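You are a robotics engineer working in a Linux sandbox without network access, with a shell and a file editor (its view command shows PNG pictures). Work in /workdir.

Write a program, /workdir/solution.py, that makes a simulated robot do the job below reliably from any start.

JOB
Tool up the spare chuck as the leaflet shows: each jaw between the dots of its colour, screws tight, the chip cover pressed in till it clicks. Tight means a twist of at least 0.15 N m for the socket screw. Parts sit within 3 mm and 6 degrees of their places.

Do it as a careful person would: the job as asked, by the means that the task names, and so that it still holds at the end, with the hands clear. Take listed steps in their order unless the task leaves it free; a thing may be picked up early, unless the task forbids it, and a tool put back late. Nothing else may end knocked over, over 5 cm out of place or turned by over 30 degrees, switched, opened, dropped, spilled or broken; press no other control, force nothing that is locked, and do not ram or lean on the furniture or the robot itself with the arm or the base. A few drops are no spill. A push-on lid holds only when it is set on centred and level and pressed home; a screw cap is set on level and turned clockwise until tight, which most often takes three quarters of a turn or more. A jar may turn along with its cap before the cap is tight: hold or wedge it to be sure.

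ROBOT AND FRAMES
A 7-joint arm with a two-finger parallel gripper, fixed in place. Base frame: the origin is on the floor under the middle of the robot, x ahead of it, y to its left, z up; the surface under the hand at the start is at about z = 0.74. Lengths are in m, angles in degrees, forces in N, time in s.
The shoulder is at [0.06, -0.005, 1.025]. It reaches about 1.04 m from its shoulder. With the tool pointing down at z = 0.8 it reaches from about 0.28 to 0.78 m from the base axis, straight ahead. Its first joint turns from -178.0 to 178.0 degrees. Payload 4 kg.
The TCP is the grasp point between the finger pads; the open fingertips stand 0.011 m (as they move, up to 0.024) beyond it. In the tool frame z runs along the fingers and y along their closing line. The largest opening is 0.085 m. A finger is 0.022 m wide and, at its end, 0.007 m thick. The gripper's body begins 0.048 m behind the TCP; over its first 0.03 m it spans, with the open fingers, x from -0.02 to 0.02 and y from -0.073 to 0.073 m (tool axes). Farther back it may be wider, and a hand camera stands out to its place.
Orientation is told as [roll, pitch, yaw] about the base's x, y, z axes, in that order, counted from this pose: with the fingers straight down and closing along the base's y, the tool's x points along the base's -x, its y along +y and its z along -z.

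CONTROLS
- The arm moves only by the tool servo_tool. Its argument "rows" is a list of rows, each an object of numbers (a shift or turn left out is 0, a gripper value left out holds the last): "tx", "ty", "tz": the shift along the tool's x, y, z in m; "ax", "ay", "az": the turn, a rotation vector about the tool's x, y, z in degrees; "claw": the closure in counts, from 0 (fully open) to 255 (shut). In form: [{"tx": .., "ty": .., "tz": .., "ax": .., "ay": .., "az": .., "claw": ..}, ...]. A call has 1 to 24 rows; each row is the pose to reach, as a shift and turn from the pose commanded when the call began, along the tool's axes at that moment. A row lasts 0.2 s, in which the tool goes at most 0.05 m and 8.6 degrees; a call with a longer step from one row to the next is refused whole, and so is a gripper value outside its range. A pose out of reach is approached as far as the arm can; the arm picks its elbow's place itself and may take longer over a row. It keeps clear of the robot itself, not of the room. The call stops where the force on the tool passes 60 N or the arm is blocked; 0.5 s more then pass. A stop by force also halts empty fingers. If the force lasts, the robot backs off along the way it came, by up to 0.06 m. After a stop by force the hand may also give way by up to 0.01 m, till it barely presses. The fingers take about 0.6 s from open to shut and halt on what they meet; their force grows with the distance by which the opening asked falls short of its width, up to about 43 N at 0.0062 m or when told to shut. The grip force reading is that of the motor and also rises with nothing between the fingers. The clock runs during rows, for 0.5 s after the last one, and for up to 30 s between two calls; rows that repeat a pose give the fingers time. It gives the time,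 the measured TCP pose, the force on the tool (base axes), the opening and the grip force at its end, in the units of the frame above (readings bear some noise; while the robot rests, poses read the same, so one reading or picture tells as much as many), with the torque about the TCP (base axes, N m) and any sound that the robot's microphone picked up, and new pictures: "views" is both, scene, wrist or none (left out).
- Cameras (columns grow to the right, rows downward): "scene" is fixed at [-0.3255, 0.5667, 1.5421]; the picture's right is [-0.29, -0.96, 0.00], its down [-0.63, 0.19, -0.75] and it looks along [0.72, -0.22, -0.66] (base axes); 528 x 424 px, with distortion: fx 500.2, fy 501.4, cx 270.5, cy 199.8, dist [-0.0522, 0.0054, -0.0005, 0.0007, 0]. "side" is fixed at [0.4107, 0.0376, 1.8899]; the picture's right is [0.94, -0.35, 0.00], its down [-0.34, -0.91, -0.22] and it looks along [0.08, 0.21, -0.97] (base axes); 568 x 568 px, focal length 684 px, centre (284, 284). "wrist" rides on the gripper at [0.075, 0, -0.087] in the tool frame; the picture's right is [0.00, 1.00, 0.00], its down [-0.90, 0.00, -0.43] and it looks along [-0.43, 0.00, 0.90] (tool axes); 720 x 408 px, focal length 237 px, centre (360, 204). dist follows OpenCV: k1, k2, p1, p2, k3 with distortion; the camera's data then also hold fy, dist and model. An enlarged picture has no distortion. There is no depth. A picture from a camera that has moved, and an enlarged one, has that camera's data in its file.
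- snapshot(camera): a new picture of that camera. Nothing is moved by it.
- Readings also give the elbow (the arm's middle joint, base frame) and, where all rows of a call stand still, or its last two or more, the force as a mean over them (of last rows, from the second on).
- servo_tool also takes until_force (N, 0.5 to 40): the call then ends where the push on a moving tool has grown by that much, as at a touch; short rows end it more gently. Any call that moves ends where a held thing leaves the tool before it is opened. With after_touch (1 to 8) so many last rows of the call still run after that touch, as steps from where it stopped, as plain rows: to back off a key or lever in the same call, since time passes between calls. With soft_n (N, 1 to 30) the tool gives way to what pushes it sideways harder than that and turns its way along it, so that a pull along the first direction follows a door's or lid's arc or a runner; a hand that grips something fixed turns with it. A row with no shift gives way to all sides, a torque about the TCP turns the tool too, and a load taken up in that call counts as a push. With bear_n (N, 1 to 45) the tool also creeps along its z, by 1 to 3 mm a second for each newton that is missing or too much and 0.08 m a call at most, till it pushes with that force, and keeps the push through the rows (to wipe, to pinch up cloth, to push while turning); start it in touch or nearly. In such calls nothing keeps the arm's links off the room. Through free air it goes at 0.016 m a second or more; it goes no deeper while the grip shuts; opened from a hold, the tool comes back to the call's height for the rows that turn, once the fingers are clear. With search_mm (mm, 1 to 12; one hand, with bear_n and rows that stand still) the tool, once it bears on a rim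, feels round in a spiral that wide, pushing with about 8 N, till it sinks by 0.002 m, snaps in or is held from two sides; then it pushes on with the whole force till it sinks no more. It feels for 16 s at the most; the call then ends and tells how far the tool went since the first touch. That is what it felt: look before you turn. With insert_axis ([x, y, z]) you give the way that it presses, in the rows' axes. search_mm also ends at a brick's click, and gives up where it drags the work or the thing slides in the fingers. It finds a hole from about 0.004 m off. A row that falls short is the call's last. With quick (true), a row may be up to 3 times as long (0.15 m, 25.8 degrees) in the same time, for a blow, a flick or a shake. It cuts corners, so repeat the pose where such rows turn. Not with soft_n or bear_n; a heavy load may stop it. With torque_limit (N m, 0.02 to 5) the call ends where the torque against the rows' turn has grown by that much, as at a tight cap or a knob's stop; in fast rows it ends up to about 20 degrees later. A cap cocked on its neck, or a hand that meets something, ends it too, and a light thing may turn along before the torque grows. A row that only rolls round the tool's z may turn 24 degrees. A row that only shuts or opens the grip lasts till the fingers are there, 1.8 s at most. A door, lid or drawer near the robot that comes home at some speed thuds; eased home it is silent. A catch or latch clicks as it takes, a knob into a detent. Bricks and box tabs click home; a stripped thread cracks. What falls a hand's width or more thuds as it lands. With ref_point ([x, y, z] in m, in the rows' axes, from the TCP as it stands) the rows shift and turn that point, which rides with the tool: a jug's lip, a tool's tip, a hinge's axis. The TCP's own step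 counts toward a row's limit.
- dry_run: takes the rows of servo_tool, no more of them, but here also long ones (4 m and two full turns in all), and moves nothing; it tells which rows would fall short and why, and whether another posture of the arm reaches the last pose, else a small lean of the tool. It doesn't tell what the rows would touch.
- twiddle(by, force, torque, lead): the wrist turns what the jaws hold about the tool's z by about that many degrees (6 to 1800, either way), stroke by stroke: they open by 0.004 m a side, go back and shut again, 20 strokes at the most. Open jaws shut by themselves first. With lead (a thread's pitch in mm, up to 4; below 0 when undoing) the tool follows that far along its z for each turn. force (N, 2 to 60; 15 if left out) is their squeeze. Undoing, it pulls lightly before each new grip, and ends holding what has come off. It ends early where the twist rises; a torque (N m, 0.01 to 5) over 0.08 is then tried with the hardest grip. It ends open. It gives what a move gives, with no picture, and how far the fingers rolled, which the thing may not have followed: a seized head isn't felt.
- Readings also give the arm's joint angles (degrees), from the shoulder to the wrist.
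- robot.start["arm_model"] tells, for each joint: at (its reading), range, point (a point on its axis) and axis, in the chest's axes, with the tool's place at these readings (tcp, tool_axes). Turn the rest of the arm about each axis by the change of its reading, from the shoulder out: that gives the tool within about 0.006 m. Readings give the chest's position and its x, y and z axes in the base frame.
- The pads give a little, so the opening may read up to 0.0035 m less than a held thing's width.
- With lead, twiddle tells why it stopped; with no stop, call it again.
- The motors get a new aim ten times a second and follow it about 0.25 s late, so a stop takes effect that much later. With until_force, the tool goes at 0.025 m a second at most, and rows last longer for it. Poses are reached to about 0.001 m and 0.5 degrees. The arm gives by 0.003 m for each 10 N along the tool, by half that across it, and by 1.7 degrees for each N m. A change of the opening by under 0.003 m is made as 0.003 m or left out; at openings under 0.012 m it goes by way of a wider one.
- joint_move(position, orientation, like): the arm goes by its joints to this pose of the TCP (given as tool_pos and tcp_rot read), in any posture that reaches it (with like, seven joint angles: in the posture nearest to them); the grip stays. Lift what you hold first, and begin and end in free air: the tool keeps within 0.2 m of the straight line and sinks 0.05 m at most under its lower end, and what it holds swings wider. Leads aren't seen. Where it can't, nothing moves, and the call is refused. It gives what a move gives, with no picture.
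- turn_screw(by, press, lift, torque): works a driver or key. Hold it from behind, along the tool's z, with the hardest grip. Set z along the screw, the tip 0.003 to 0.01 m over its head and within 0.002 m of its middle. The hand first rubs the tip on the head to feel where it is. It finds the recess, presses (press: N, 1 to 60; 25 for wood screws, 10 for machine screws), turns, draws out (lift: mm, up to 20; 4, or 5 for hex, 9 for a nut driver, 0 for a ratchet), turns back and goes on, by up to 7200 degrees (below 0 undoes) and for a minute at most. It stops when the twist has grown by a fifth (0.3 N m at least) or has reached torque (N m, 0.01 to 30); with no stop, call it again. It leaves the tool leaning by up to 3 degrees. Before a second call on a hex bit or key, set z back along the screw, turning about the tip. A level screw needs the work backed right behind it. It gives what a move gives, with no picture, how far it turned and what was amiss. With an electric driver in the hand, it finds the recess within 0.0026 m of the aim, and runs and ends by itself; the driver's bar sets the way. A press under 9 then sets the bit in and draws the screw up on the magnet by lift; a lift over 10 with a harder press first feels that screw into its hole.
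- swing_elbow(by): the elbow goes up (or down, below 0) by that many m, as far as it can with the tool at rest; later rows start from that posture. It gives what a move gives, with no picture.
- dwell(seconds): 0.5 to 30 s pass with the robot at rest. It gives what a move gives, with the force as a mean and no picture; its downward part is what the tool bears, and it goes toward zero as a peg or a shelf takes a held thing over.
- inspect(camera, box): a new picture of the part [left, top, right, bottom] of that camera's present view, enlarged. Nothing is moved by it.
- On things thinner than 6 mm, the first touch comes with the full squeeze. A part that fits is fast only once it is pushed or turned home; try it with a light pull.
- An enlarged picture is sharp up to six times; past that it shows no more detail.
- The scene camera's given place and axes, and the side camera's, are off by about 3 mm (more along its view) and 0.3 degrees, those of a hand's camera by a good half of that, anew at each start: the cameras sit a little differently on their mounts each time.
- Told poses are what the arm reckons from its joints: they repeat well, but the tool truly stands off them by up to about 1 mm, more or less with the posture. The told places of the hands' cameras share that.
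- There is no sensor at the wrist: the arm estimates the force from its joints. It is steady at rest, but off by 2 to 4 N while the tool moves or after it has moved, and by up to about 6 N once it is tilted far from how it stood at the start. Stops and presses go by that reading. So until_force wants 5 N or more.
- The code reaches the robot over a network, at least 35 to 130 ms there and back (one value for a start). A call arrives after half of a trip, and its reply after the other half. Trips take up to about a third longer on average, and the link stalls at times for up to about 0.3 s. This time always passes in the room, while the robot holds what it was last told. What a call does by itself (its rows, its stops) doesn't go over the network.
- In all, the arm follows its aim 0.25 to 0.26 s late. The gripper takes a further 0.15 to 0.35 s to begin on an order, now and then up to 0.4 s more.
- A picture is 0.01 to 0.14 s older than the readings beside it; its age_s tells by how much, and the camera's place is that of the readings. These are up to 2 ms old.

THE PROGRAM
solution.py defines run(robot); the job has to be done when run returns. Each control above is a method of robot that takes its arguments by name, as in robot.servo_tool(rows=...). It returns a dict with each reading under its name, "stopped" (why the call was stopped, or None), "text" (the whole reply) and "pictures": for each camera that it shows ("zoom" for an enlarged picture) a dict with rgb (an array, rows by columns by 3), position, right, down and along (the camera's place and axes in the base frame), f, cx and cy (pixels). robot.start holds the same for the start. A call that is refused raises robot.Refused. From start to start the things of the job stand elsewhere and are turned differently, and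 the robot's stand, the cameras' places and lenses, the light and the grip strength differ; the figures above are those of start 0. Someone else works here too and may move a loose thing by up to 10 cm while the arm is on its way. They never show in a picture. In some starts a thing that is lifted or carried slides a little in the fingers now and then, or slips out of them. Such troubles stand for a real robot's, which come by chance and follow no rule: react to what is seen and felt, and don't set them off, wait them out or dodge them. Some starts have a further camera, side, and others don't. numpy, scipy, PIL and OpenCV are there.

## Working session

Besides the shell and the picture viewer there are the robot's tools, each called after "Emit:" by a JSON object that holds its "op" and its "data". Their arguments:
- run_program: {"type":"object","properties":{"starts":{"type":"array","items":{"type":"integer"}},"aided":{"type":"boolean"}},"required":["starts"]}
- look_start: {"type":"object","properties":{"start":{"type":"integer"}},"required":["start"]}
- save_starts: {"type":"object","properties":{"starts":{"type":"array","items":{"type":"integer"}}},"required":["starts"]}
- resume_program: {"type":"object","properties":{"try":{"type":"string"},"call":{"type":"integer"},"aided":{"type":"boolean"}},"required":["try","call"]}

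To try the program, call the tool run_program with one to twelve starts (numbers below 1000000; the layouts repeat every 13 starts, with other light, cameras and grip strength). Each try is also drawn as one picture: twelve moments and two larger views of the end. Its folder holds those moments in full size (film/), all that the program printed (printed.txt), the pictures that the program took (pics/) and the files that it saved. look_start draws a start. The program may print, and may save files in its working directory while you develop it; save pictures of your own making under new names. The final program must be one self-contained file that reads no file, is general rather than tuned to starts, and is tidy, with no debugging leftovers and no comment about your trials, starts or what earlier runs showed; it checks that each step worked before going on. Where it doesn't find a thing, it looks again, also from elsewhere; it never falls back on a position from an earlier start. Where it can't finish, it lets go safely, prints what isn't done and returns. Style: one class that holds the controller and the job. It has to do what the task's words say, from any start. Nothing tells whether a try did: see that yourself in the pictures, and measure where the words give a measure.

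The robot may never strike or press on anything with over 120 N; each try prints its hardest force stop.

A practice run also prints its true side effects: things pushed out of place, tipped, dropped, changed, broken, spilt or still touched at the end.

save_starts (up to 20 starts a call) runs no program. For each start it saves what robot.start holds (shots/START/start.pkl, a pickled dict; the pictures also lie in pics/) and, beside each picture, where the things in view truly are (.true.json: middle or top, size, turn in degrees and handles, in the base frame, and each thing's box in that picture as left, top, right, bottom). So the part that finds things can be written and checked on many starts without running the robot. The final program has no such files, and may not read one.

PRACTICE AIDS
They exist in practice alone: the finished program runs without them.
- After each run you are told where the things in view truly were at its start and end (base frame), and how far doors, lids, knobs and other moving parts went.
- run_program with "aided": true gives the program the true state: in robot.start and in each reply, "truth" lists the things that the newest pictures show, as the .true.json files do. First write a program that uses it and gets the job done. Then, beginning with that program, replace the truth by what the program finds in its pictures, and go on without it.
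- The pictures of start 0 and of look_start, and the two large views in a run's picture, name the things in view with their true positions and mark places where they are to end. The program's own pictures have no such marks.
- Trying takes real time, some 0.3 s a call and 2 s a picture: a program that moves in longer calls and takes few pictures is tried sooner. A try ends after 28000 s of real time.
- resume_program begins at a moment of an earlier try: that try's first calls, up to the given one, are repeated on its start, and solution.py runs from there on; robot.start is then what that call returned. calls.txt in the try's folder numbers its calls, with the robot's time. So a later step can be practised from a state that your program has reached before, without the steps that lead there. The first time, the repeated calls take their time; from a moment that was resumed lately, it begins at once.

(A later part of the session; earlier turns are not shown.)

```bash
cd /workdir; cat src/f_hands.py src/g_job.py
```

```text
    # ------------------------------------------------------------ picking up

    def choose(self, step):
        """The grasp for the handiest loose part for a step; looks first for one that has gone missing."""
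        if step.kind in self.missing or not self.stock(step.kind):
            self.search(step.kind, self.missing.pop(step.kind, None))
        parts = sorted(self.stock(step.kind), key=lambda part: (not part.rough, -part.score))[:4]
        handy = [part for part in parts if not part.rough
                 and sum(norm(tool[:3, 3] - middle(part)) < 0.04 for tool in self.failed) % 3 < 2]
        for part in parts:
            if plan := (None if part.rough else self.best_plan(handy, step.at)) or self.rescue(part):
                return plan
            handy = [other for other in handy if other is not part]
            self.miss(part, middle(part))
        step.failures += 2
        raise RuntimeError("it cannot be taken as it lies" if parts else "it was not found")

    def fetch(self, step):
        """Looks closely at a part, grips it and lifts it. Returns the pose to which it is to be brought."""
        plan = self.choose(step)
        for _ in range(4):
            part, point = plan.part, middle(plan.part)
            self.go(plan.tool @ pose((0, 0, -0.08)), plan.opening)
            if part.rough:
                return self.grip(plan)
            view = self.look(point, 0.055)
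            seen = [other for other in self.review([view]) if other.kind == step.kind]
            if all(norm(middle(other) - point) > 0.02 for other in seen):
                seen = [part] if self.track(view, part, 0.22, 0.6) else []
            if not seen:
                self.failed.append(plan.tool)
                self.miss(part, point)
            plan = self.best_plan(seen, step.at, point)
            if plan is None:
                plan = self.choose(step)
                continue
            move = inv(self.tool) @ plan.tool
            if norm(middle(plan.part) - point) < 0.02 and norm(move[:2, 3]) < 0.02 and norm(turn_of(move)) < 25:
                return self.grip(plan)
        raise RuntimeError("it could not be seen well enough to take it")

    def grip(self, plan):
        """Comes down on a part, with a last look on the way, shuts the fingers on it and lifts it."""
        part, above = plan.part, plan.tool @ pose((0, 0, -0.065))
        hold = inv(plan.tool) @ part.at
        self.follow([above], opening=plan.opening)
        self.follow([plan.tool @ pose((0, 0, -0.03))], 0.005, until_force=12)
        if not part.rough and not self.track(self.look(middle(part), part.form.radius + 0.012), part, 0.15, 0.3):
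            self.back_out(plan, above, "it is no longer where it was")
        self.follow([part.at @ inv(hold)], 0.005, until_force=12)
        if self.tool[2, 3] - (part.at @ inv(hold))[2, 3] > 0.003:
            self.back_out(plan, above, "the fingers do not get round it")
        self.ease()
        width = self.set_fingers(0)
        if not (0.005 if part.rough else plan.width - 0.0045) < width < plan.width + 0.0025:
            self.back_out(plan, above, "the fingers did not get hold of it")
        part.hold = shifted(hold, (inv(self.tool) @ part.at - hold)[:3, 3] * (1, 0, 1))
        part.width, part.spot = width if part.rough else plan.width, plan.spot
        self.held = part
        self.loose = [other for other in self.loose if other is not part]
        self.follow([shifted(self.tool, 0.035 * UP)], 0.012)
        self.check_hold()
        return plan.place

    def back_out(self, plan, above, reason):
        """Gives a pick up."""
        self.set_fingers(plan.opening)
        self.follow([above])
        self.failed.append(plan.tool)
        self.miss(plan.part, middle(plan.part))
        raise RuntimeError(reason)

    def check_hold(self):
        """Raises if the held part has left the fingers, and notes where to look for it."""
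        if self.held is not None and self.reply["opening"] < (0.003 if self.held.rough else self.held.width - 0.0055):
            self.miss(self.held, self.tool[:3, 3])
            self.held = None
            raise RuntimeError("it slipped out of the fingers")

    # ------------------------------------------------------------ putting in

    def measure_hold(self):
        """Sees how the held part really sits in the fingers: as it was taken, or slid down in them."""
        part, blockers = self.held, self.obstacles(loose=False)
        at = self.tool @ part.hold
        view = self.look(apply(at, part.form.middle), 0.7 * part.form.radius + 0.016)
        x, _, z = -(UP + at[:3, :3] @ part.at[2, :3]) @ self.tool[:3, :3]  # the mean of down then and now
        axes, fits = self.tool @ pose(apply(part.hold, part.spot), pitch=heading((z, x))), []
        for slide, doubt in ((0, 0), (0.0025, 0.04), (0.005, 0.06)):
            shift = slide * axes[:3, 2]
            slid, share = self.fit([view], part.form, shifted(at, shift), (0.45, 0.3, 0.9, 0.5, 1.5, 0.5),
                                   shifted(axes, shift), blockers)
            fits.append((slid, share - doubt))
        at, share = max(fits, key=lambda fit: fit[1])
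        if share > 0.2:
            part.hold = inv(self.tool) @ at

    def measure_seat(self, place):
        """A seat in the chuck or the holder as the camera sees it from here, which takes the arm's errors out."""
        part = self.held
        form, at, slack = CHUCK, self.chuck, (0.7, 0.7, 0.2, 0, 0, 0.2)
        if not self.on_chuck(place):
            form, at, slack = HOLDER, next(at for form, at in self.fixtures if form is HOLDER), (2, 2, 0, 0, 0, 1)
        view = self.look(place[:3, 3] + 0.01 * UP, 0.06)
        blockers = [(other.form, other.at) for other in self.fitted()] + [(part.form, self.tool @ part.hold)]
        seen, share = self.fit([view], form, at, slack, pose(place[:3, 3]), blockers)
        return seen @ inv(at) @ place if share > 0.2 else place

    def aim(self, place):
        """The tool pose at which the held part is let go at a place; a round part keeps its turn."""
        part = self.held
        if KINDS[part.kind].same is ANY_YAW:
            place = place @ pose(yaw=turn_of(inv(place) @ self.tool @ part.hold)[2])
        return shifted(place @ inv(part.hold), UP * self.release_room(part, place, part.hold, part.width)[1])

    def is_down(self, place, drop):
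        """Whether the held part has come down to where it may be let go."""
        part = self.held
        self.check_hold()
        if (self.tool @ part.hold - place)[2, 3] > drop + 0.003:
            self.measure_hold()
        slack = 0.004 if part.form is COVER else 0.003
        return (self.tool @ part.hold - place)[2, 3] < max(drop + slack, KINDS[part.kind].drop * MM)

    def lower(self, place, drop):
        """Lowers the held part till it is down or catches; true if it is down."""
        self.ease()
        self.follow([shifted(self.tool, ((place - self.tool @ self.held.hold)[2, 3] + drop) * UP)], 0.004, until_force=8)
        return self.is_down(place, drop)

    def insert(self, place):
        """Brings the held part over its seat and slides it in, feeling for the hole if it catches."""
        part = self.held
        stroke = KINDS[part.kind].stroke * MM
        self.go(shifted(place @ inv(part.hold), (stroke + 0.018) * UP))
        self.measure_hold()
        place = self.measure_seat(place)
        goal = self.aim(place)
        drop = (goal @ part.hold - place)[2, 3]
        above, tip = shifted(goal, (stroke - drop + 0.003) * UP), part.hold[:3, 3].copy()
        self.align(above, tip)
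        if self.lower(place, drop) or self.lower(place, drop):
            return
        if lean(self.tool) < 20:
            for _ in range(2):
                self.ease()
                self.bear(10, search_mm=4)
                if self.is_down(place, drop):
                    return
        else:  # the arm's own search goes by a force reading that is poor with the hand tilted
            for turn in (0, 180, 90, 270):
                self.follow([shifted(self.tool, (above - self.tool)[2, 3] * UP)])
                self.align(shifted(above, 1.5 * MM * along(heading(above[:3, 0]) + turn)), tip)
                if self.lower(place, drop):
                    return
        raise RuntimeError("it does not go in")

    def set_down(self, place):
        """Puts the held part on the bench or into the holder, to take it anew."""
        if self.held.form is SCREW and self.holder_hole(place[:3, 3], 2 * MM) is not None:
            self.insert(place)
        else:
            self.go(shifted(place @ inv(self.held.hold), 0.025 * UP))
            if not self.held.rough:
                self.measure_hold()
            goal = self.aim(place)
            self.follow([shifted(goal, 0.008 * UP)], 0.01, until_force=12)
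            self.follow([shifted(self.tool, (goal - self.tool)[2, 3] * UP)], 0.003, until_force=6)
            self.check_hold()
        part = self.let_go()
        part.at = place
        self.loose.append(part)
        self.failed = [tool for tool in self.failed if norm(tool[:3, 3] - middle(part)) > 0.04]
        if part.rough or min(abs(resting(part.form, *rest)[2, 2] - place[2, 2]) for rest in KINDS[part.kind].rests) > 0.1:
            self.miss(part, middle(part))

    def press_home(self):
        """Presses the held cover down until it has clicked, and not popped out since."""
        for force in (30, 36, 42):
            self.bear(force, 15)
            if any(sound in self.heard.rpartition("pop")[2] for sound in ("snap", "click")):
                return
        raise RuntimeError("it did not click")

    def let_go(self):
        """Opens the fingers a little and lifts them off the part, which is returned."""
        part, self.held = self.held, None
        self.ease()
        self.set_fingers(part.width + 0.005)
        self.follow([shifted(self.tool, 0.04 * UP)], 0.015)
        return part

    def fit_part(self, step):
        """Takes a part of the step's kind, puts it into its seat and sees that it sits; or lays it down handier."""
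        place = self.fetch(step)
        if not self.on_chuck(place):
            step.failures += 0.3
            fallen = self.on_chuck(self.held.at)
            self.set_down(place)
            if fallen:
                self.audit()
            return
        self.insert(place)
        if step.form is COVER:
            self.press_home()
        self.let_go()
        if not self.sits(step):
            self.miss(step, middle(step))
            raise RuntimeError("it does not sit in its place")
        step.placed = True

    # ------------------------------------------------------------ tightening

    def work_head(self, grip, *moves):
        """One call round a screw's head. A move is an angle to turn to, or "open" or "shut" for the fingers."""
        angles, claws = [], {}
        for move in moves:
            if move in ("open", "shut"):
                claws[len(angles)] = claw(HEAD_ROOM if move == "open" else 0)
                angles.append(grip.angle)
            else:
                angles += list(np.linspace(grip.angle, move, int(abs(move - grip.angle) / 20) + 2)[1:])
                grip.angle = move
        poses = [grip.axis @ pose(grip.height * MM * UP, yaw=angle) @ grip.hand for angle in angles]
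        if self.send(poses, claws, self.commanded, quick=True)["stopped"] and self.reply["opening"] > 0.005:
            raise RuntimeError("turning was stopped: " + self.reply["stopped"])
        return self.reply["ft_torque"][2]

    def twist(self, grip, height):
        """The most twist that a screw's head meets in a stroke; a mean over several, as the reading is rough."""
        self.work_head(grip, "open")
        grip.height, twists = height, []
        for _ in range(6):
            idle = self.work_head(grip, "open", SWING)
            stroke = [self.work_head(grip, "shut", 45 - SWING)]
            stroke += [self.work_head(grip, rest - SWING) for rest in (30, 15, 0)]
            if self.reply["opening"] < 0.005:  # the fingers have slid off the head
                return 0.0
            twists.append(np.array(stroke) - idle)
        return np.mean(twists, 0).max()

    def tighten(self, screw):
        """Runs a screw down with the fingers, in short strokes beside the jaw's step, until it is tight."""
        grip = Record(axis=screw.station @ pose((0.066, 0, 0.028 + fingertip(0.013))), height=2.2, angle=0)
        grip.hand = min((pose((0.0045, 0, 0), yaw=yaw) @ TOOL_DOWN for yaw in (0, 180)),
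                        key=lambda hand: abs(self.joints(grip.axis @ hand)[0][0, 6]))
        tool = shifted(grip.axis @ grip.hand, grip.height * MM * UP)
        self.go(shifted(tool, 0.03 * UP), HEAD_ROOM + 0.002)
        self.align(shifted(tool, 0.016 * UP), inv(grip.hand)[:3, 3])
        self.follow([shifted(self.tool, UP * (tool - self.tool)[2, 3])], 0.004, until_force=12)
        if (self.tool - tool)[2, 3] > 0.002:
            raise RuntimeError("the fingers do not get round the screw's head")
        self.commanded = tool
        for _ in range(13):
            self.work_head(grip, *["open", SWING, "shut", -SWING] * 3)
        screw.doubtful = not any(self.twist(grip, height) >= TIGHT + margin for height, margin in TWIST_TRIES)
        self.work_head(grip, "open", 0)
        self.follow([shifted(self.tool, 0.035 * UP)], 0.015)
        if not self.sits(screw, [THREAD]):
            raise RuntimeError("the screw's head does not lie on the jaw")

    # ------------------------------------------------------------ checking and searching

    def fitted(self):
        return [step for step in self.steps if step.placed]

    def stock(self, kind):
        return [part for part in self.loose if part.kind == kind]

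    def miss(self, part, point):
        """Notes that a part has to be looked for round a point."""
        self.loose = [other for other in self.loose if other is not part]
        self.missing[part.kind] = point.copy()

    def shows(self, step, views, depths=None):
        """Whether these pictures show a step's part in its seat; a screw may be just entered or run down."""
        blockers = [(CHUCK, self.chuck)] + [(other.form, other.at) for other in self.fitted() if other is not step]
        for depth in depths or ([0, THREAD] if step.form is SCREW else [0]):
            seat = shifted(step.at, -depth * UP)
            at, share = self.fit(views, step.form, seat, (1.2, 1.2, 0, 0, 0, 1.5), blockers=blockers)
            if (share > 0.2 and norm(apply(at - seat, step.form.middle)) < 0.002
                    and self.colour_share(views, step, at, blockers) > 0.8):
                return True
        return False

    def sits(self, step, depths=None):
        """Looks from above, if need be from several sides, whether a step's part is in its seat."""
        yaw = self.yaw()
        for turn in (0, 70, -70):
            self.view_from(middle(step), 0.1, yaw + turn, 0.01)
            if self.shows(step, [self.look(middle(step), 0.7 * step.form.radius + 0.018)], depths):
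                return True
        return False

    def audit(self):
        """Checks whether the part last in hand has fallen into its seat, and that all that was fitted still sits."""
        views = self.circle_chuck()
        step = next((step for step in self.steps if not step.done), None)
        if step and not step.placed:
            if step.form is not COVER and self.shows(step, views) and self.sits(step):
                step.placed = True
                self.missing.pop(step.kind, None)
            elif any(self.on_chuck(part.at) for part in self.strays(step.kind, views)):
                self.missing[step.kind] = middle(step)
                return  # it may hide others, so they are checked when it has been taken off
        for step in self.fitted():
            covered = step.form is KEY and any(jaw.form is JAW and jaw.station is step.station for jaw in self.fitted())
            if not covered and not self.shows(step, views) and not self.sits(step):
                step.placed = step.done = False
                self.miss(step, middle(step))

    def lacking(self, kind):
        """How many parts of a kind are still needed beyond those whose place is known."""
        return sum(step.kind == kind and not step.placed for step in self.steps) - len(self.stock(kind))

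    def comb(self, enough):
        """Sweeps the bench again, on one arc after another, until enough is found. Returns the pictures."""
        centre, pictures = heading(self.chuck[:3, 3] - self.shoulder), []
        for radius in (0.5, 0.62, 0.43):
            if not enough():
                views = self.sweep(centre + np.arange(-64, 65, 16) + 80 * (0.58 - radius), radius)
                self.review(views)
                pictures += views
        return pictures

    def search(self, kind, point):
        """Looks for a part of this kind: round the point where it was last, on the chuck and all over the bench."""
        target = max(0, self.lacking(kind) - 1)
        looks = [self.circle_chuck]
        if point is not None:
            looks.insert(int(norm((point - self.chuck[:3, 3])[:2]) < 0.15), lambda: self.circle_point(point))
        for take in looks:
            views = take()
            if take == self.circle_chuck:
                self.loose += self.strays(kind, views)
            self.review(views)
            if self.lacking(kind) <= target:
                return
        for spot in self.suspects(kind, self.comb(lambda: self.lacking(kind) <= target))[:4]:
            if self.lacking(kind) > target:
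                self.review(views := self.circle_point(spot))
            if self.lacking(kind) > target:
                self.loose += self.fit_anyhow(kind, views, [spot])

    # ------------------------------------------------------------ the job

    def list_steps(self):
        """The parts to fit, in the leaflet's order; of three alike, the one with the farthest seat comes first."""
        stations = {colour: self.chuck @ pose(yaw=angle) for colour, angle in self.stations.items()}
        groups = [[("chip cover", "chip cover", self.chuck)]]
        groups += [[(f"{word} ({colour})", f"{colour} jaw" if word == "jaw" else word, station)
                    for colour, station in stations.items()] for word in ("jaw key", "jaw", "screw", "stop post")]
        for group in groups:
            steps = [Record(name=name, kind=kind, form=KINDS[kind].form, station=station, placed=False, done=False,
                            doubtful=False, at=station @ KINDS[kind].seat, failures=0) for name, kind, station in group]
            self.steps += sorted(steps, key=lambda step: -norm(step.at[:3, 3] - self.shoulder))

    def do(self, step):
        if not step.placed:
            self.fit_part(step)
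        if step.placed and step.form is SCREW:
            self.tighten(step)
        step.done = step.placed

    def get_clear(self):
        """Frees the hand: lowers a held part onto what is under it, lets go and rises."""
        if self.held is not None:
            self.follow([shifted(self.tool, UP * (self.bench - self.tool[2, 3]))], 0.005, until_force=8)
            self.miss(self.held, self.tool[:3, 3])
            self.let_go()
        elif self.reply["grip_force"] > 10:
            self.set_fingers(self.reply["opening"] + 0.007)
        self.follow([self.within_reach(shifted(self.tool, 0.03 * UP))], 0.015)

    def recover(self):
        """After a mishap: puts a held part back, gets the hand clear and checks the chuck if it was near."""
        near = self.steps and norm((self.tool - self.chuck)[:2, 3]) < 0.15
        if self.held is not None:
            try:
                self.follow([self.within_reach(shifted(self.tool, 0.03 * UP))], 0.012)
                self.check_hold()
                self.set_down(self.held.at)
            except RuntimeError as trouble:
                print(f"putting it back: {trouble}")
        self.get_clear()
        if near:
            self.audit()

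    def work(self):
        """Does the steps in order, each again if it goes wrong, and checks the whole at the end."""
        start, check = (Record(name=name, failures=0) for name in ("finding the chuck", "the last check"))
        step, troubled, checked = start, False, False
        while step.failures < 9 and not checked:
            try:
                if troubled:
                    self.recover()
                    troubled = False
                step = next((step for step in self.steps if not step.done), check if self.steps else start)
                if step is start:
                    self.survey()
                    self.list_steps()
                    self.comb(lambda: max(map(self.lacking, KINDS)) <= 0)
                elif step is check:
                    self.audit()
                    checked = all(step.done for step in self.steps)
                    check.failures += 3
                else:
                    self.do(step)
            except (RuntimeError, self.robot.Refused) as trouble:
                print(f"{step.name}: {trouble}")
                step.failures, troubled = step.failures + 1, True
        self.get_clear()
        undone = [step.name for step in self.steps if not step.done] if self.steps else [start.name]
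        undone += [f"{step.name} is in, but was not felt to be tight" for step in self.steps if step.doubtful]
        print("Not done: " + ", ".join(undone) if undone else "The chuck is tooled up.")


def run(robot):
    ChuckSetter(robot).work()
```

```bash
cd /workdir; cat src/z_dev.py; cat runs/034_start715/out.txt | tail -80
```

```text
# ================================================================ development layer
import sys, pickle, time, traceback, os
np.set_printoptions(precision=4, suppress=True, linewidth=200)
DEV = __DEV__
FORMS = {id(v): k for k, v in list(globals().items()) if isinstance(v, Record) and hasattr(v, "planes")}


class Spy:
    def __init__(self, robot):
        self.inner, self.start, self.Refused, self.n, self.t = robot, robot.start, robot.Refused, DEV.get("call", 0), 0.0
        self.truth = robot.start.get("truth", [])
        self.log = open("trace.txt", "w", buffering=1)
        self.peak = 0

    def __getattr__(self, name):
        def call(**kw):
            self.n += 1
            try:
                r = getattr(self.inner, name)(**kw)
            except self.Refused as e:
                print(self.n, name, "REFUSED", e, file=self.log)
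                raise
            self.t = r.get("time", self.t)
            if r.get("truth"):
                self.truth = r["truth"]
            short = {k: (len(v) if k == "rows" else v) for k, v in kw.items() if k not in ("insert_axis", "like")}
            extra = [l for l in r.get("text", "").split("\n") if not l.startswith(("time", "tool_pos", "tcp_rot", "wrist_force", "ft_torque", "opening", "grip_force", "joint", "elbow", "chest", "truth"))]
            print(self.n, name, short, "t", r.get("time"), np.round(r.get("tool_pos", []), 4), np.round(r.get("tcp_rot", []), 1), "F", r.get("wrist_force"), "Tz", r.get("ft_torque", [0, 0, 0])[2], "op", r.get("opening"), "g", r.get("grip_force"), "STOP " + str(r["stopped"]) if r.get("stopped") else "", " ".join(extra)[:200] if name != "inspect" else "", "q", np.round(r.get("joint angles", [])).astype(int), file=self.log)
            return r
        return call


def short(a):
    if isinstance(a, np.ndarray):
        if a.shape == (4, 4):
            return "<%s %s>" % (np.round(a[:3, 3], 4), np.round(Rotation.from_matrix(a[:3, :3]).as_euler("xyz", degrees=True), 1))
        return str(np.round(a, 4))
    if isinstance(a, Record):
        if hasattr(a, "planes"):
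            return FORMS.get(id(a), "?")
        if hasattr(a, "name"):
            return a.name
        if hasattr(a, "kind"):
            return "%s@%s/l%d/s%.2f" % (a.kind, np.round(middle(a), 4), lean(a.at), getattr(a, "score", 0))
        if hasattr(a, "tool") and hasattr(a, "part"):
            return "plan(%s cost %.0f tilt %.0f open %.3f tool %s)" % (short(a.part), a.cost, lean(a.tool), a.opening, short(a.tool))
        return "view"
    if isinstance(a, (list, tuple)):
        return "[" + ", ".join(short(x) for x in a) + "]"
    return "%.3f" % a if isinstance(a, (float, np.floating)) else str(a)


class Dev(ChuckSetter):
    depth = 0

    def say(self, *a):
        print("%4d %6.1f %s" % (self.robot.n, self.robot.t, "  " * self.depth), *a)

    def picture(self, box):
        reply = self.robot.inspect(camera="wrist", box=[int(side) for side in box])
        pic = reply["pictures"]["zoom"]
        view = self.develop(pic, self.tool, self.reply["opening"])
        view.rgb, view.n = pic["rgb"], self.robot.n
        small = {k: v for k, v in pic.items() if k != "rgb"}
        small["png"] = cv2.imencode(".png", pic["rgb"])[1]
        with open("views.pkl", "ab") as f:
            pickle.dump(dict(n=view.n, pic=small, tool=self.tool, opening=self.reply["opening"], mount=self.mount, truth=self.robot.truth,
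                             who=[fr.name for fr in traceback.extract_stack() if fr.name != "outer"][-6:-1], state=self.state()), f)
        return view

    def draw(self, view, things, tag, blockers=()):
        im = view.rgb[..., ::-1].copy()
        for form, at in things:
            for u, w in self.project(view, self.outline(view, form, at, blockers)[0]):
                cv2.circle(im, (int(u * 16), int(w * 16)), 14, (0, 255, 0), -1, cv2.LINE_AA, 4)
        os.makedirs("ov", exist_ok=True)
        cv2.imwrite("ov/%04d_%s.jpg" % (view.n, tag), im)

    def fit(self, views, form, guess, slack, axes=None, blockers=(), calibrate=False):
        at, share = super().fit(views, form, guess, slack, axes, blockers, calibrate)
        who = sys._getframe(1).f_code.co_name
        if who not in ("confirm", "<listcomp>", "<genexpr>", "best_fit", "spot_chuck"):
            ax = pose(apply(guess, form.middle)) if axes is None else axes
            move = inv(ax) @ at @ inv(guess) @ ax
            self.say("fit", who, FORMS.get(id(form)), "share %.2f" % share, "mm", np.round(move[:3, 3] * 1000, 2), "deg", np.round(turn_of(move), 2))
            self.draw(views[0], [(form, at)], who + "_" + FORMS.get(id(form), ""), blockers)
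        return at, share

    def detect(self, view):
        parts = super().detect(view)
        self.draw(view, [(p.form, p.at) for p in parts], "detect")
        return parts

    def state(self):
        def pack(p):
            return None if p is None else dict(vars(p), form=FORMS.get(id(p.form), p.form))
        d = {k: v for k, v in vars(self).items() if k not in ("robot", "reply", "tool", "depth", "bare_views")}
        d["bare"] = [v.n for v in self.bare_views]
        for k in ("steps", "loose"):
            d[k] = [pack(p) for p in d[k]]
        d["held"] = pack(d["held"])
        d["fixtures"] = [(FORMS[id(f)], at) for f, at in d["fixtures"]]
        return d

    def restore(self, d):
        def unpack(p):
            return None if p is None else Record(**{"rough": False, **p, "form": globals()[p["form"]] if isinstance(p["form"], str) else p["form"]})
        d = dict(d)
        d.pop("bare")
        for k in ("steps", "loose"):
            d[k] = [unpack(p) for p in d[k]]
        d["held"] = unpack(d["held"])
        d["fixtures"] = [(globals()[f], at) for f, at in d["fixtures"]]
        vars(self).update(d)
        for e in pickle.loads(DEV["bare"]) if DEV.get("bare") else []:
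            self.bare_views.append(self.develop(dict(e["pic"], rgb=cv2.imdecode(e["pic"]["png"], 1)), e["tool"], e["opening"]))
            self.bare_views[-1].n = e["n"]

    def do(self, step):
        with open("states.pkl", "ab") as f:
            pickle.dump((self.robot.n, step.name, self.state()), f)
        return super().do(step)

    def colour_share(self, *a):
        share = super().colour_share(*a)
        self.say("colour %.2f" % share)
        return share

    if DEV.get("drops"):
        def insert(self, place):
            step = next(s for s in self.steps if not s.done)
            index = [s is step for s in self.steps].index(True)
            rng = np.random.default_rng([index, int(self.wood[2] * 1e4)])
            if self.on_chuck(place) and not hasattr(step, "dropped") and index in eval(DEV["drops"]):
                step.dropped = True
                part = self.held
                low = 0.028 + (0.03 if index > 4 else 0)
                at = shifted(place, self.chuck[:3, 3] + 0.075 * np.sqrt(rng.uniform(0.1, 1)) * along(rng.uniform(0, 360)) + low * UP - place[:3, 3])
                self.go(at @ inv(part.hold))
                self.set_fingers(part.width + 0.012)
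                self.miss(part, self.tool[:3, 3])
                self.held = None
                raise RuntimeError("dev drop")
            return super().insert(place)

    if DEV.get("notight"):
        def tighten(self, screw, *a):
            pass


def traced(name):
    inner = getattr(Dev, name)

    def outer(self, *a, **k):
        self.say(">", name, *[short(x) for x in a if not callable(x)][:3])
        self.depth += 1
        t0 = time.process_time()
        try:
            r = inner(self, *a, **k)
        except Exception as e:
            self.depth -= 1
            self.say("! FAIL", name, repr(e))
            raise
        self.depth -= 1
        if r is not None:
            self.say("<", name, short(r)[:900], "cpu %.1f" % (time.process_time() - t0))
        return r
    setattr(Dev, name, outer)


for _n in __TRACED__:
    if hasattr(Dev, _n):
        traced(_n)


def run(robot):
    real = sys.stdout
    sys.stdout = open("out.txt", "w", buffering=1)
    try:
        job = Dev(Spy(robot))
        if DEV.get("state"):
            job.restore(pickle.loads(DEV["state"]))
        exec(DEV.get("code", "job.work()"), dict(globals(), job=job))
        print("END", job.robot.n, job.robot.t)
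    except BaseException:
        traceback.print_exc(file=sys.stdout)
    sys.stdout = real
    lines = open("out.txt").read().split("\n")
    print("\n".join(l[:150] for l in lines if l and not l[:4].strip().isdigit())[-700:])
 756 1273.9      fit measure_seat CHUCK share 0.44 mm [-0.36 -0.26 -0.01] deg [0.   0.   0.01]
 760 1278.7    > let_go
 762 1281.5    < let_go stop post@[ 0.6222 -0.0134  0.7652]/l0/s1.57 cpu 0.0
 762 1281.5    > sits stop post (red)
 764 1283.2      > shows stop post (red) [view] None
 764 1283.2        fit shows POST share 0.70 mm [ 0.24 -0.13  0.  ] deg [0.   0.   0.05]
 764 1283.2        colour 1.00
 764 1283.2      < shows True cpu 0.0
 764 1283.2    < sits True cpu 0.1
 764 1283.2  > do stop post (blue)
 764 1283.2    > choose stop post (blue)
 764 1283.2    < choose plan(stop post@[0.772  0.0699 0.7652]/l0/s1.39 cost 9 tilt 7 open 0.028 tool <[0.7703 0.0699 0.7915] [180.  -7.  -0.]>) cpu 0.1
 766 1287.4    > review [view]
 766 1287.4    < review [stop post@[0.7721 0.0712 0.7652]/l0/s1.53] cpu 0.2
 766 1287.4    > grip plan(stop post@[0.7721 0.0712 0.7652]/l0/s1.53 cost 9 tilt 7 open 0.028 tool <[0.7704 0.0713 0.7915] [180.   -7.   -0.7]>)
 769 1291.2      fit track POST share 0.67 mm [-0.02  0.13  0.  ] deg [ 0.    0.   -0.28]
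 769 1291.2      colour 1.00
 772 1295.8    < grip <[0.4594 0.3183 0.7977] [ 0.   0.  29.9]> cpu 0.1
 772 1295.8    > insert <[0.4594 0.3183 0.7977] [ 0.   0.  29.9]>
 775 1303.5      fit measure_hold POST share 0.63 mm [ 0.1  -0.11  0.04] deg [ 0.08 -0.29  0.  ]
 775 1303.5      fit measure_hold POST share 0.54 mm [-0.46 -0.06 -1.24] deg [ 0.1  -0.01 -0.  ]
 775 1303.5      fit measure_hold POST share 0.39 mm [-0.47 -0.1  -0.86] deg [ 0.07 -1.6  -0.  ]
 776 1303.5      fit measure_seat CHUCK share 0.52 mm [ 0.04 -0.05 -0.01] deg [ 0.    0.   -0.01]
 781 1308.0      fit measure_hold POST share 0.71 mm [ 0.08 -0.01 -0.12] deg [-0.06 -0.12 -0.  ]
 781 1308.0      fit measure_hold POST share 0.41 mm [-0.54  0.03 -1.16] deg [-0.01  0.22 -0.  ]
 781 1308.0      fit measure_hold POST share 0.22 mm [-0.29  0.03 -0.64] deg [ 0.02  0.85 -0.  ]
 782 1309.6    > let_go
 784 1312.1    < let_go stop post@[0.7721 0.0714 0.7652]/l0/s1.53 cpu 0.0
 784 1312.1    > sits stop post (blue)
 786 1313.9      > shows stop post (blue) [view] None
 786 1313.9        fit shows POST share 0.65 mm [ 0.35  0.2  -0.  ] deg [0.   0.   0.01]
 786 1313.9        colour 1.00
 786 1313.9      < shows True cpu 0.0
 786 1313.9    < sits True cpu 0.1
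 786 1313.9  > audit
 798 1332.0    > shows chip cover [view, view, view, view, view, view]
 798 1332.0      fit shows COVER share 0.49 mm [ 0.03 -0.12 -0.  ] deg [0.   0.   0.01]
 798 1332.0      colour 1.00
 798 1332.0    < shows True cpu 0.2
 798 1332.0    > shows jaw (red) [view, view, view, view, view, view]
 798 1332.0      fit shows JAW share 0.51 mm [ 0.13 -0.06 -0.  ] deg [0.   0.   0.42]
 798 1332.0      colour 1.00
 798 1332.0    < shows True cpu 0.2
 798 1332.0    > shows jaw (yellow) [view, view, view, view, view, view]
 798 1332.0      fit shows JAW share 0.49 mm [ 0.11 -0.01 -0.  ] deg [ 0.   0.  -0.1]
 798 1332.0      colour 1.00
 798 1332.0    < shows True cpu 0.2
 798 1332.0    > shows jaw (blue) [view, view, view, view, view, view]
 798 1332.0      fit shows JAW share 0.49 mm [-0.14 -0.11 -0.  ] deg [0.   0.   0.05]
 798 1332.0      colour 1.00
 798 1332.0    < shows True cpu 0.2
 798 1332.0    > shows screw (red) [view, view, view, view, view, view]
 798 1332.0      fit shows SCREW share 0.25 mm [-1.11 -1.87 -0.  ] deg [0.   0.   0.02]
 798 1332.0      fit shows SCREW share 0.56 mm [-0.08 -0.18 -0.  ] deg [0.   0.   0.01]
 798 1332.0      colour 1.00
 798 1332.0    < shows True cpu 0.2
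 798 1332.0    > shows screw (yellow) [view, view, view, view, view, view]
 798 1332.0      fit shows SCREW share 0.25 mm [-0.19  2.05 -0.  ] deg [0.   0.   0.01]
 798 1332.0      fit shows SCREW share 0.60 mm [-0.01 -0.08  0.  ] deg [0. 0. 0.]
 798 1332.0      colour 0.95
 798 1332.0    < shows True cpu 0.2
 798 1332.0    > shows screw (blue) [view, view, view, view, view, view]
 798 1332.0      fit shows SCREW share 0.26 mm [ 1.99 -0.39  0.  ] deg [ 0.    0.   -0.02]
 798 1332.0      fit shows SCREW share 0.60 mm [-0.03 -0.13  0.  ] deg [ 0.    0.   -0.04]
 798 1332.0      colour 0.95
 798 1332.0    < shows True cpu 0.2
 798 1332.0    > shows stop post (yellow) [view, view, view, view, view, view]
 798 1332.0      fit shows POST share 0.54 mm [-0.09  0.01  0.  ] deg [0.   0.   0.01]
 798 1332.0      colour 0.98
 798 1332.0    < shows True cpu 0.1
 798 1332.0    > shows stop post (red) [view, view, view, view, view, view]
 798 1332.0      fit shows POST share 0.55 mm [ 0.03 -0.38  0.  ] deg [0.   0.   0.11]
 798 1332.0      colour 0.98
 798 1332.0    < shows True cpu 0.1
 798 1332.0    > shows stop post (blue) [view, view, view, view, view, view]
 798 1332.0      fit shows POST share 0.58 mm [ 0.04 -0.08 -0.  ] deg [0.   0.   0.02]
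 798 1332.0      colour 0.98
 798 1332.0    < shows True cpu 0.1
Not done: screw (red) is in, but was not felt to be tight
END 799 1335.5
```

```bash
cd /workdir; cat t24.py t25.py tw2.py
```

```text
from off import *
s,V=replay('034_start717',375)
p=s.stock('screw')[0]; step=next(x for x in s.steps if not x.done)
s.tool=pose(middle(p)+.2*UP)@TOOL_DOWN; s.reply=dict(s.reply); s.reply['joint angles']=s.joints(s.tool)[0][0]
print([ (t['name'],t['centre'],t['size'],t['yaw']) for t in V[max(V)]['truth']][:3], [(a[:3,3],heading(a[:3,0])) for f,a in s.fixtures], middle(p), p.at[:3,2])
names={id(CHUCK):'chuck',id(HEX_KEY):'hex',id(POST):'post',id(JAW):'jaw'}
G=list(s.rough_grasps(p)); print(len(G))
res=[]
for c,tool,w,_ in G:
    if not s.joints(tool)[1][0]: continue
    b=hand_boxes(w+.006,fingertip(w)); gaps={}
    for f,a in s.obstacles(but=p):
        g=s.room(tool,b,[(f,a)]); n=names.get(id(f),'o'); gaps[n]=min(gaps.get(n,1),g)
    res.append((min(gaps.values()),round(w*1e3),round(lean(tool)),round(heading(tool[:3,1])),{k:round(v*1e3,1) for k,v in gaps.items() if v<.01}))
res.sort(key=lambda r:-r[0])
for r in res[:12]: print(r)
print('no hex'); 
res.sort(key=lambda r:-min([v for k,v in r[4].items() if k!='hex']+[10]))
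for r in res[:6]: print(r)
res.sort(key=lambda r:-min([v for k,v in r[4].items() if k!='post']+[10]))
for r in res[:6]: print(r)
# rescue coverage next to the flange
from off import *
import glob,off
rng=np.random.default_rng(int(sys.argv[1])); runs=sorted(glob.glob('runs/034*')); N=int(sys.argv[2]); bad=[]; t0=time.time()
ST={d:[(name,x) for n,name,x in records(d+'/states.pkl')] for d in runs}
for kind in sys.argv[3:]:
    kind=next(k for k in KINDS if k.endswith(kind)); traits=KINDS[kind]; no=0
    for k in range(N):
        while True:
            d=runs[rng.integers(len(runs))]
            S=[x for name,x in ST[d] if [q for q in x['steps'] if q['name']==name][0]['kind']==kind]
            if S: break
        st=dict(S[rng.integers(len(S))]); st.pop('bare'); s=restore(st); s.failed=[]
        rest=traits.rests[rng.integers(3)] if traits.form is KEY or traits.form is JAW else (0,83) if traits.form is SCREW else (0,90) if traits.form is POST else (0,125)
        while True:
            r=rng.uniform(.105,.15); az=rng.uniform(-130,130); xy=s.chuck[:3,3]+r*along(heading(s.shoulder-s.chuck[:3,3])+az); xy[2]=s.bench
            at=pose(xy,yaw=rng.uniform(0,360))@resting(traits.form,*rest)
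            if min(distance(f,apply(inv(a),apply(at,traits.form.points))).min() for f,a in s.obstacles())>.0005: break
        p=Record(kind=kind,form=traits.form,at=at,score=1.5,rough=False); s.loose.append(p)
        s.tool=pose(xy+.2*UP)@TOOL_DOWN; s.reply=dict(s.reply); s.reply['joint angles']=s.joints(s.tool)[0][0]
        if not s.rescue(p):
            no+=1; near=sorted((round(distance(f,apply(inv(a),[middle(p)]))[0]*1e3),[n for n,v in vars(off).items() if v is f and n.isupper()][0]) for f,a in s.obstacles(but=p))[:3]
            print('  no',kind,d[-3:],'r %.3f az %.0f R %.2f'%(r,az,norm(xy[:2]-s.shoulder[:2])),near,flush=True)
    print(kind,no,'of',N,'%.0fs'%(time.time()-t0),flush=True)
import sys,glob,re,numpy as np
for d in sorted(glob.glob(f'/workdir/runs/{sys.argv[1]}*')):
    T={int(l.split()[0]):l for l in open(d+'/trace.txt')}
    f=lambda n,k: float(re.search(' '+k+r' ([-\d.]+)',T[n]).group(1))
    F=lambda n: np.array(eval(re.search(r' F (\[[^\]]*\])',T[n]).group(1)))
    G={}; name=None
    for l in open(d+'/out.txt'):
        if '> tighten' in l: name=l.split('(')[1][:3]
        if '< twist' in l:
            n=int(l.split()[0]); G.setdefault(name,[]).append((n,float(l.split()[4])))
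    for name,R in G.items():
        R=R[:5]; S=[range(n-29+5*k,n-24+5*k) for n,_ in R for k in range(6)]
        op=np.array([[f(m,'op') for m in s] for s in S])[:,1:]*1e4-100; tz=np.array([[f(m,'Tz') for m in s] for s in S]); tz=(tz[:,1:]-tz[:,:1])*100
        fo=np.mean([np.linalg.norm((F(s[-1])-F(s[0]))[:2]) for s in S])
        print(d[-3:],name,R[0][0],'g%.0f'%f(R[0][0],'g'),'op',op.mean(0).round().astype(int),'T',tz.mean(0).round().astype(int),'F%.1f'%fo,[int(v*100) for _,v in G[name][:8]],len(G[name]))
```

```bash
cd /workdir; python3 tw2.py 034; python3 tw2.py 033 ; python3 tw2.py 028
```

```text
710 red 289 g40 op [27 31 23 17] T [29  9 -5 30] F1.1 [30] 1
710 yel 362 g40 op [18 27 31 23] T [ 32  21   3 -10] F1.5 [31] 1
710 blu 436 g40 op [31 23 17 27] T [ 10 -11  20  13] F2.4 [20] 1
711 red 256 g31 op [30 33 24 21] T [15  9 -4 24] F2.3 [19, 30] 2
711 yel 362 g31 op [30 33 24 21] T [ 16   0 -11  19] F3.4 [17, 19] 2
711 blu 469 g31 op [23 22 31 33] T [-1 29 16  5] F2.2 [28] 1
712 red 328 g35 op [31 29 20 21] T [16  4 -9 22] F1.9 [22] 1
712 yel 403 g34 op [22 20 28 32] T [-8 21 13  0] F2.1 [21] 1
712 blu 493 g35 op [20 21 32 30] T [-10  28  12   3] F1.4 [27] 1
713 red 292 g40 op [18 28 32 23] T [32 24 17  4] F2.1 [31] 1
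713 yel 365 g40 op [18 28 32 23] T [32 21  6 -6] F1.2 [31] 1
713 blu 440 g40 op [32 28 15 26] T [15  1 12 28] F1.1 [27] 1
715 red 298 g29 op [32 28 16 25] T [ 7 -6 -8 10] F2.7 [13, 7, 10, 10, 11, 14] 6
715 yel 530 g29 op [28 32 26 15] T [16  2 -3 10] F1.6 [16, 14, 13, 23] 4
715 blu 716 g28 op [20 29 32 23] T [20  7  1 -7] F2.6 [20] 1
716 red 427 g31 op [19 23 32 29] T [-9 20 10 -2] F1.9 [17, 21] 2
716 yel 535 g31 op [23 32 29 17] T [20 10  4 -3] F2.4 [20] 1
716 blu 609 g31 op [32 24 17 29] T [ 5 -8 14 16] F2.1 [14, 24] 2
717 red 297 g41 op [22 29 33 24] T [33 15 -1 -8] F2.2 [33] 1
717 blu 371 g40 op [24 21 29 33] T [-16  26  21   0] F2.0 [26] 1
718 red 298 g39 op [27 22 12 22] T [10 -6  5 18] F2.1 [17, 0, 14, 24] 4
718 yel 466 g39 op [33 28 15 29] T [  6 -13   6  18] F3.1 [17, 19] 2
718 blu 572 g38 op [18 29 33 26] T [ 13  17  -1 -10] F2.7 [14, 18] 2
719 red 252 g24 op [29 18 25 33] T [ -3 -12   5   3] F1.8 [-1, 0, 7, 18] 4
719 yel 422 g24 op [26 33 29 17] T [15  2 -5 -4] F3.4 [12, 11, 22] 3
719 blu 557 g24 op [26 33 29 17] T [11  1 -3 -1] F2.5 [8, 13, 8, 6, 17] 5
720 red 260 g29 op [17 27 33 26] T [21 20 10 -2] F2.7 [21] 1
720 yel 334 g29 op [26 17 27 33] T [-3  9 21 12] F2.3 [20] 1
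720 blu 424 g29 op [33 27 16 26] T [ 9 -8 -2 13] F2.6 [14, 14, 6, 21] 4
721 red 260 g41 op [27 32 27 14] T [ 20   2 -11   3] F1.7 [20] 1
721 yel 333 g41 op [19 28 32 22] T [ 28  11  -2 -14] F2.2 [28] 1
721 blu 407 g41 op [32 24 18 27] T [  5 -16  23  14] F1.8 [23] 1
400 red 296 g31 op [30 16 22 33] T [ 1 -5 26 18] F2.0 [26] 1
400 yel 370 g32 op [33 30 15 22] T [  6 -11  -6  26] F2.6 [25] 1
400 blu 459 g32 op [30 15 24 33] T [-8 -4 14  2] F2.1 [10, 18] 2
401 red 308 g34 op [33 24 20 27] T [ -1 -12  20   9] F1.9 [14, 25] 2
401 yel 413 g34 op [21 24 33 27] T [-9 29  8  6] F2.2 [29] 1
401 blu 488 g34 op [27 33 26 15] T [ 16   7 -11   5] F2.7 [14, 17, 17] 3
402 red 277 g44 op [27 32 25 15] T [28  8 -8 22] F1.7 [27] 1
402 yel 350 g44 op [15 27 32 25] T [25 20  9 -5] F1.8 [24] 1
402 blu 438 g44 op [21 31 30 20] T [ 32  17   0 -14] F2.5 [32] 1
403 red 260 g27 op [27 33 29 16] T [11 -2 -4 -2] F1.4 [13, 3, 17] 3
403 yel 397 g26 op [25 33 30 19] T [ 9  1 -8 -8] F1.9 [4, 14, 7, 6, 13, 16] 6
404 red 272 g30 op [33 21 21 32] T [  2 -21  21   6] F2.0 [20] 1
404 yel 345 g30 op [26 33 29 17] T [ 16   7  -4 -11] F1.7 [12, 19] 2
404 blu 449 g30 op [17 27 33 29] T [ 1 15  3 -5] F3.3 [17, 9, 17] 3
405 red 244 g37 op [20 28 32 22] T [34  7  2 -7] F0.9 [34] 1
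405 blu 317 g37 op [23 19 28 32] T [-10  23  13   6] F2.1 [23] 1
405 yel 391 g37 op [28 32 24 16] T [29 23 -1 18] F2.0 [28] 1
406 red 262 g32 op [32 23 17 28] T [  4 -11  15  15] F2.2 [14, 20] 2
406 yel 367 g33 op [17 23 32 28] T [-9 13  3 -8] F2.5 [12, 10, 17] 3
406 blu 504 g33 op [28 15 27 32] T [-2  4 26 10] F2.4 [26] 1
407 red 258 g33 op [29 19 22 33] T [ 1 -9 23 16] F3.3 [22] 1
407 yel 331 g33 op [33 29 19 23] T [  9   7 -12  21] F2.3 [20] 1
407 blu 404 g33 op [24 33 29 15] T [20  5 -7 -8] F2.6 [17, 21] 2
408 red 249 g28 op [27 33 28 15] T [15  5 -5  4] F2.0 [11, 16, 17] 3
408 yel 385 g26 op [29 33 25 16] T [14  2 -8 10] F2.8 [19, 12, 15, 17] 4
408 blu 553 g27 op [15 29 33 26] T [ 9 12  1 -4] F2.4 [18, 15, 7, 12, 10, 16] 6
409 red 288 g44 op [32 27 14 26] T [16  0 12 33] F1.9 [33] 1
409 yel 363 g45 op [20 27 32 22] T [ 32  20   6 -16] F1.2 [32] 1
409 blu 437 g44 op [20 20 30 30] T [-10  31  21   5] F1.0 [31] 1
410 red 277 g30 op [33 26 16 27] T [ 2 -9  6  8] F2.4 [13, 12, 10, 8, 8, 10] 6
410 yel 507 g30 op [33 27 19 25] T [10  0 -9 18] F2.7 [18, 18] 2
410 blu 629 g30 op [27 19 25 33] T [ -2 -11  15   3] F1.8 [18, 8, 15, 15] 4
```

```bash
cd /workdir; timeout 500 python3 t24.py
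```

```text
[] [(array([0.471, 0.147, 0.74 ]), np.float64(134.36364956653017)), (array([0.556, 0.383, 0.74 ]), np.float64(129.6091655683863)), (array([0.496, 0.585, 0.74 ]), np.float64(-45.14796554470779))] [0.471 0.373 0.746] [0.344 0.931 0.122]
582
(np.float64(-0.00011619997200024851), 34, 7, 60, {'chuck': np.float64(8.5), 'hex': np.float64(-0.1), 'jaw': np.float64(2.2), 'post': np.float64(0.6)})
(np.float64(-0.002088573659476286), 33, 0, -135, {'chuck': np.float64(2.8), 'hex': np.float64(-2.1), 'jaw': np.float64(8.7), 'post': np.float64(5.0)})
(np.float64(-0.0024277174577274976), 34, 7, 60, {'chuck': np.float64(8.8), 'hex': np.float64(-2.4), 'jaw': np.float64(-0.2), 'post': np.float64(0.7)})
(np.float64(-0.0030573301795202533), 34, 7, 60, {'chuck': np.float64(5.1), 'o': np.float64(8.6), 'hex': np.float64(-2.4), 'jaw': np.float64(-0.7), 'post': np.float64(-3.1)})
(np.float64(-0.003413871668603234), 34, 7, -120, {'hex': np.float64(-3.4), 'jaw': np.float64(2.7), 'post': np.float64(-1.9)})
(np.float64(-0.0034750839230098876), 14, 0, -15, {'chuck': np.float64(-3.5), 'hex': np.float64(-3.0), 'jaw': np.float64(6.0)})
(np.float64(-0.0034750839230098945), 14, 0, 165, {'chuck': np.float64(-3.5), 'hex': np.float64(-0.7), 'jaw': np.float64(6.0)})
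(np.float64(-0.0034750839230098945), 13, 0, -15, {'chuck': np.float64(-3.5), 'hex': np.float64(-2.9), 'jaw': np.float64(4.2)})
(np.float64(-0.0034750839230099015), 13, 0, 165, {'chuck': np.float64(-3.5), 'hex': np.float64(-0.2), 'jaw': np.float64(4.2)})
(np.float64(-0.0035539105882402486), 33, 7, -135, {'chuck': np.float64(5.6), 'o': np.float64(9.6), 'hex': np.float64(-3.6), 'jaw': np.float64(4.5), 'post': np.float64(3.1)})
(np.float64(-0.0037335073653418788), 34, 7, -120, {'hex': np.float64(-3.7), 'jaw': np.float64(4.1), 'post': np.float64(2.0)})
(np.float64(-0.0038277605639862253), 33, 14, -135, {'chuck': np.float64(4.4), 'o': np.float64(6.6), 'hex': np.float64(-3.8), 'jaw': np.float64(0.5), 'post': np.float64(1.1)})
no hex
(np.float64(-0.009169852494801813), 33, 0, -135, {'hex': np.float64(-9.2)})
(np.float64(-0.009169852494801813), 33, 0, -135, {'hex': np.float64(-9.2)})
(np.float64(-0.011766841698062892), 33, 0, -135, {'hex': np.float64(-11.8)})
(np.float64(-0.011766841698062892), 33, 0, -135, {'hex': np.float64(-11.8)})
(np.float64(-0.012945499293125905), 33, 7, -135, {'hex': np.float64(-12.9)})
(np.float64(-0.013321295504000033), 33, 7, -135, {'hex': np.float64(-13.3)})
(np.float64(-0.00011619997200024851), 34, 7, 60, {'chuck': np.float64(8.5), 'hex': np.float64(-0.1), 'jaw': np.float64(2.2), 'post': np.float64(0.6)})
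(np.float64(-0.010582738250494194), 34, 14, -90, {'chuck': np.float64(-1.1), 'hex': np.float64(3.8), 'jaw': np.float64(1.3), 'post': np.float64(-10.6)})
(np.float64(-0.011022248260406112), 34, 14, -105, {'chuck': np.float64(7.7), 'hex': np.float64(0.8), 'jaw': np.float64(-1.8), 'post': np.float64(-11.0)})
(np.float64(-0.002088573659476286), 33, 0, -135, {'chuck': np.float64(2.8), 'hex': np.float64(-2.1), 'jaw': np.float64(8.7), 'post': np.float64(5.0)})
(np.float64(-0.0024277174577274976), 34, 7, 60, {'chuck': np.float64(8.8), 'hex': np.float64(-2.4), 'jaw': np.float64(-0.2), 'post': np.float64(0.7)})
(np.float64(-0.0030573301795202533), 34, 7, 60, {'chuck': np.float64(5.1), 'o': np.float64(8.6), 'hex': np.float64(-2.4), 'jaw': np.float64(-0.7), 'post': np.float64(-3.1)})
```

```bash
cd /workdir; ls runs/034_start715; cat runs/034_start715/printed.txt | head -30; ls runs | tr '\n' ' ' | fold -w 200; cat tt.py
```

```text
calls.txt
film
film.png
out.txt
ov
pics
printed.txt
solution.py
states.pkl
trace.txt
views.pkl
chip cover: it is no longer where it was
jaw key (yellow): it slipped out of the fingers
Not done: screw (red) is in, but was not felt to be tight
END 799 1335.5
002_start0 003_start0 005_start0 006_start0 007_start101 007_start102 007_start103 007_start104 007_start105 007_start106 007_start107 007_start108 007_start109 007_start110 007_start111 007_start112 
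008_start0 009_start0 010_start0 011_start0 012_start0 013_start0 013_start1 013_start10 013_start11 013_start12 013_start2 013_start3 013_start4 013_start5 013_start6 013_start7 013_start8 014_start1
 015_start1 016_start1 017_start0 017_start10 017_start11 017_start12 017_start2 017_start3 017_start4 017_start5 017_start6 017_start7 017_start8 017_start9 018_start4 019_start4 020_start200 020_sta
rt201 020_start202 020_start203 020_start204 020_start205 020_start206 020_start207 020_start208 020_start209 020_start210 020_start211 021_start203 022_start211 023_start211 024_start211 025_start211
 026_start300 026_start301 026_start302 026_start303 026_start304 026_start305 026_start306 026_start307 026_start308 026_start309 026_start310 026_start311 027_start305 028_start400 028_start401 028_
start402 028_start403 028_start404 028_start405 028_start406 028_start407 028_start408 028_start409 028_start410 028_start411 029_start500 029_start501 029_start502 029_start503 029_start504 029_start
505 029_start506 029_start507 032_start500 032_start501 032_start502 032_start503 032_start505 032_start506 033_start700 033_start701 033_start702 033_start703 033_start704 033_start705 033_start706 0
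33_start707 034_start710 034_start711 034_start712 034_start713 034_start714 034_start715 034_start716 034_start717 034_start718 034_start719 034_start720 034_start721 import sys,glob,re,numpy as np
from build import records
rows=[]
for d in sorted(sum((glob.glob(f'/workdir/runs/{a}*') for a in sys.argv[1:]),[])):
    L=open(d+'/out.txt').read().split('\n')
    T={int(l.split()[0]):l for l in open(d+'/trace.txt')}
    V=[(e['n'],e['truth'],e['state']['steps']) for e in records(d+'/views.pkl')]
    if not V[-1][1]: continue
    out=[]; seen=set()
    for l in L:
        if '> tighten' in l and l.split('tighten ')[1] not in seen:
            name=l.split('tighten ')[1]; seen.add(name); n=int(l.split()[0])
            at=[s for s in V[-1][2] if s['name']==name.strip()][0]['at'][:2,3]
            Y=[(m,t['yaw'],t['centre'][2]) for m,tr,_ in V for t in tr if 'screw' in t['name'] and np.linalg.norm(np.array(t['centre'][:2])-at)<.004]
            a=[y for y in Y if y[0]<=n]; b=[y for y in Y if y[0]>n+10]
            q=[m for m in range(n,n+25) if "'rows': 24" in T[m] and 'quick' in T[m]]
            if not a or not b or not q: continue
            g=np.median([float(re.search(r' g ([\d.]+)',T[m]).group(1)) for m in q])
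            out.append('%d (%.4f>%.4f)'%((a[-1][1]-b[-1][1])%360,a[-1][2],b[-1][2])); 
    if out: rows.append((g,d[-12:],out))
for r in sorted(rows): print('%.0f'%r[0],*r[1:])
```

```bash
cd /workdir; timeout 550 python3 tt.py 020 026 022 023 024 025 027
```

```text
Traceback (most recent call last):
  File "/workdir/tt.py", line 7, in <module>
    V=[(e['n'],e['truth'],e['state']['steps']) for e in records(d+'/views.pkl')]
                                                        ~~~~~~~^^^^^^^^^^^^^^^^
  File "/workdir/build.py", line 4, in records
    with open(path,'rb') as f:
         ~~~~^^^^^^^^^^^
FileNotFoundError: [Errno 2] No such file or directory: '/workdir/runs/022_start211/views.pkl'
```

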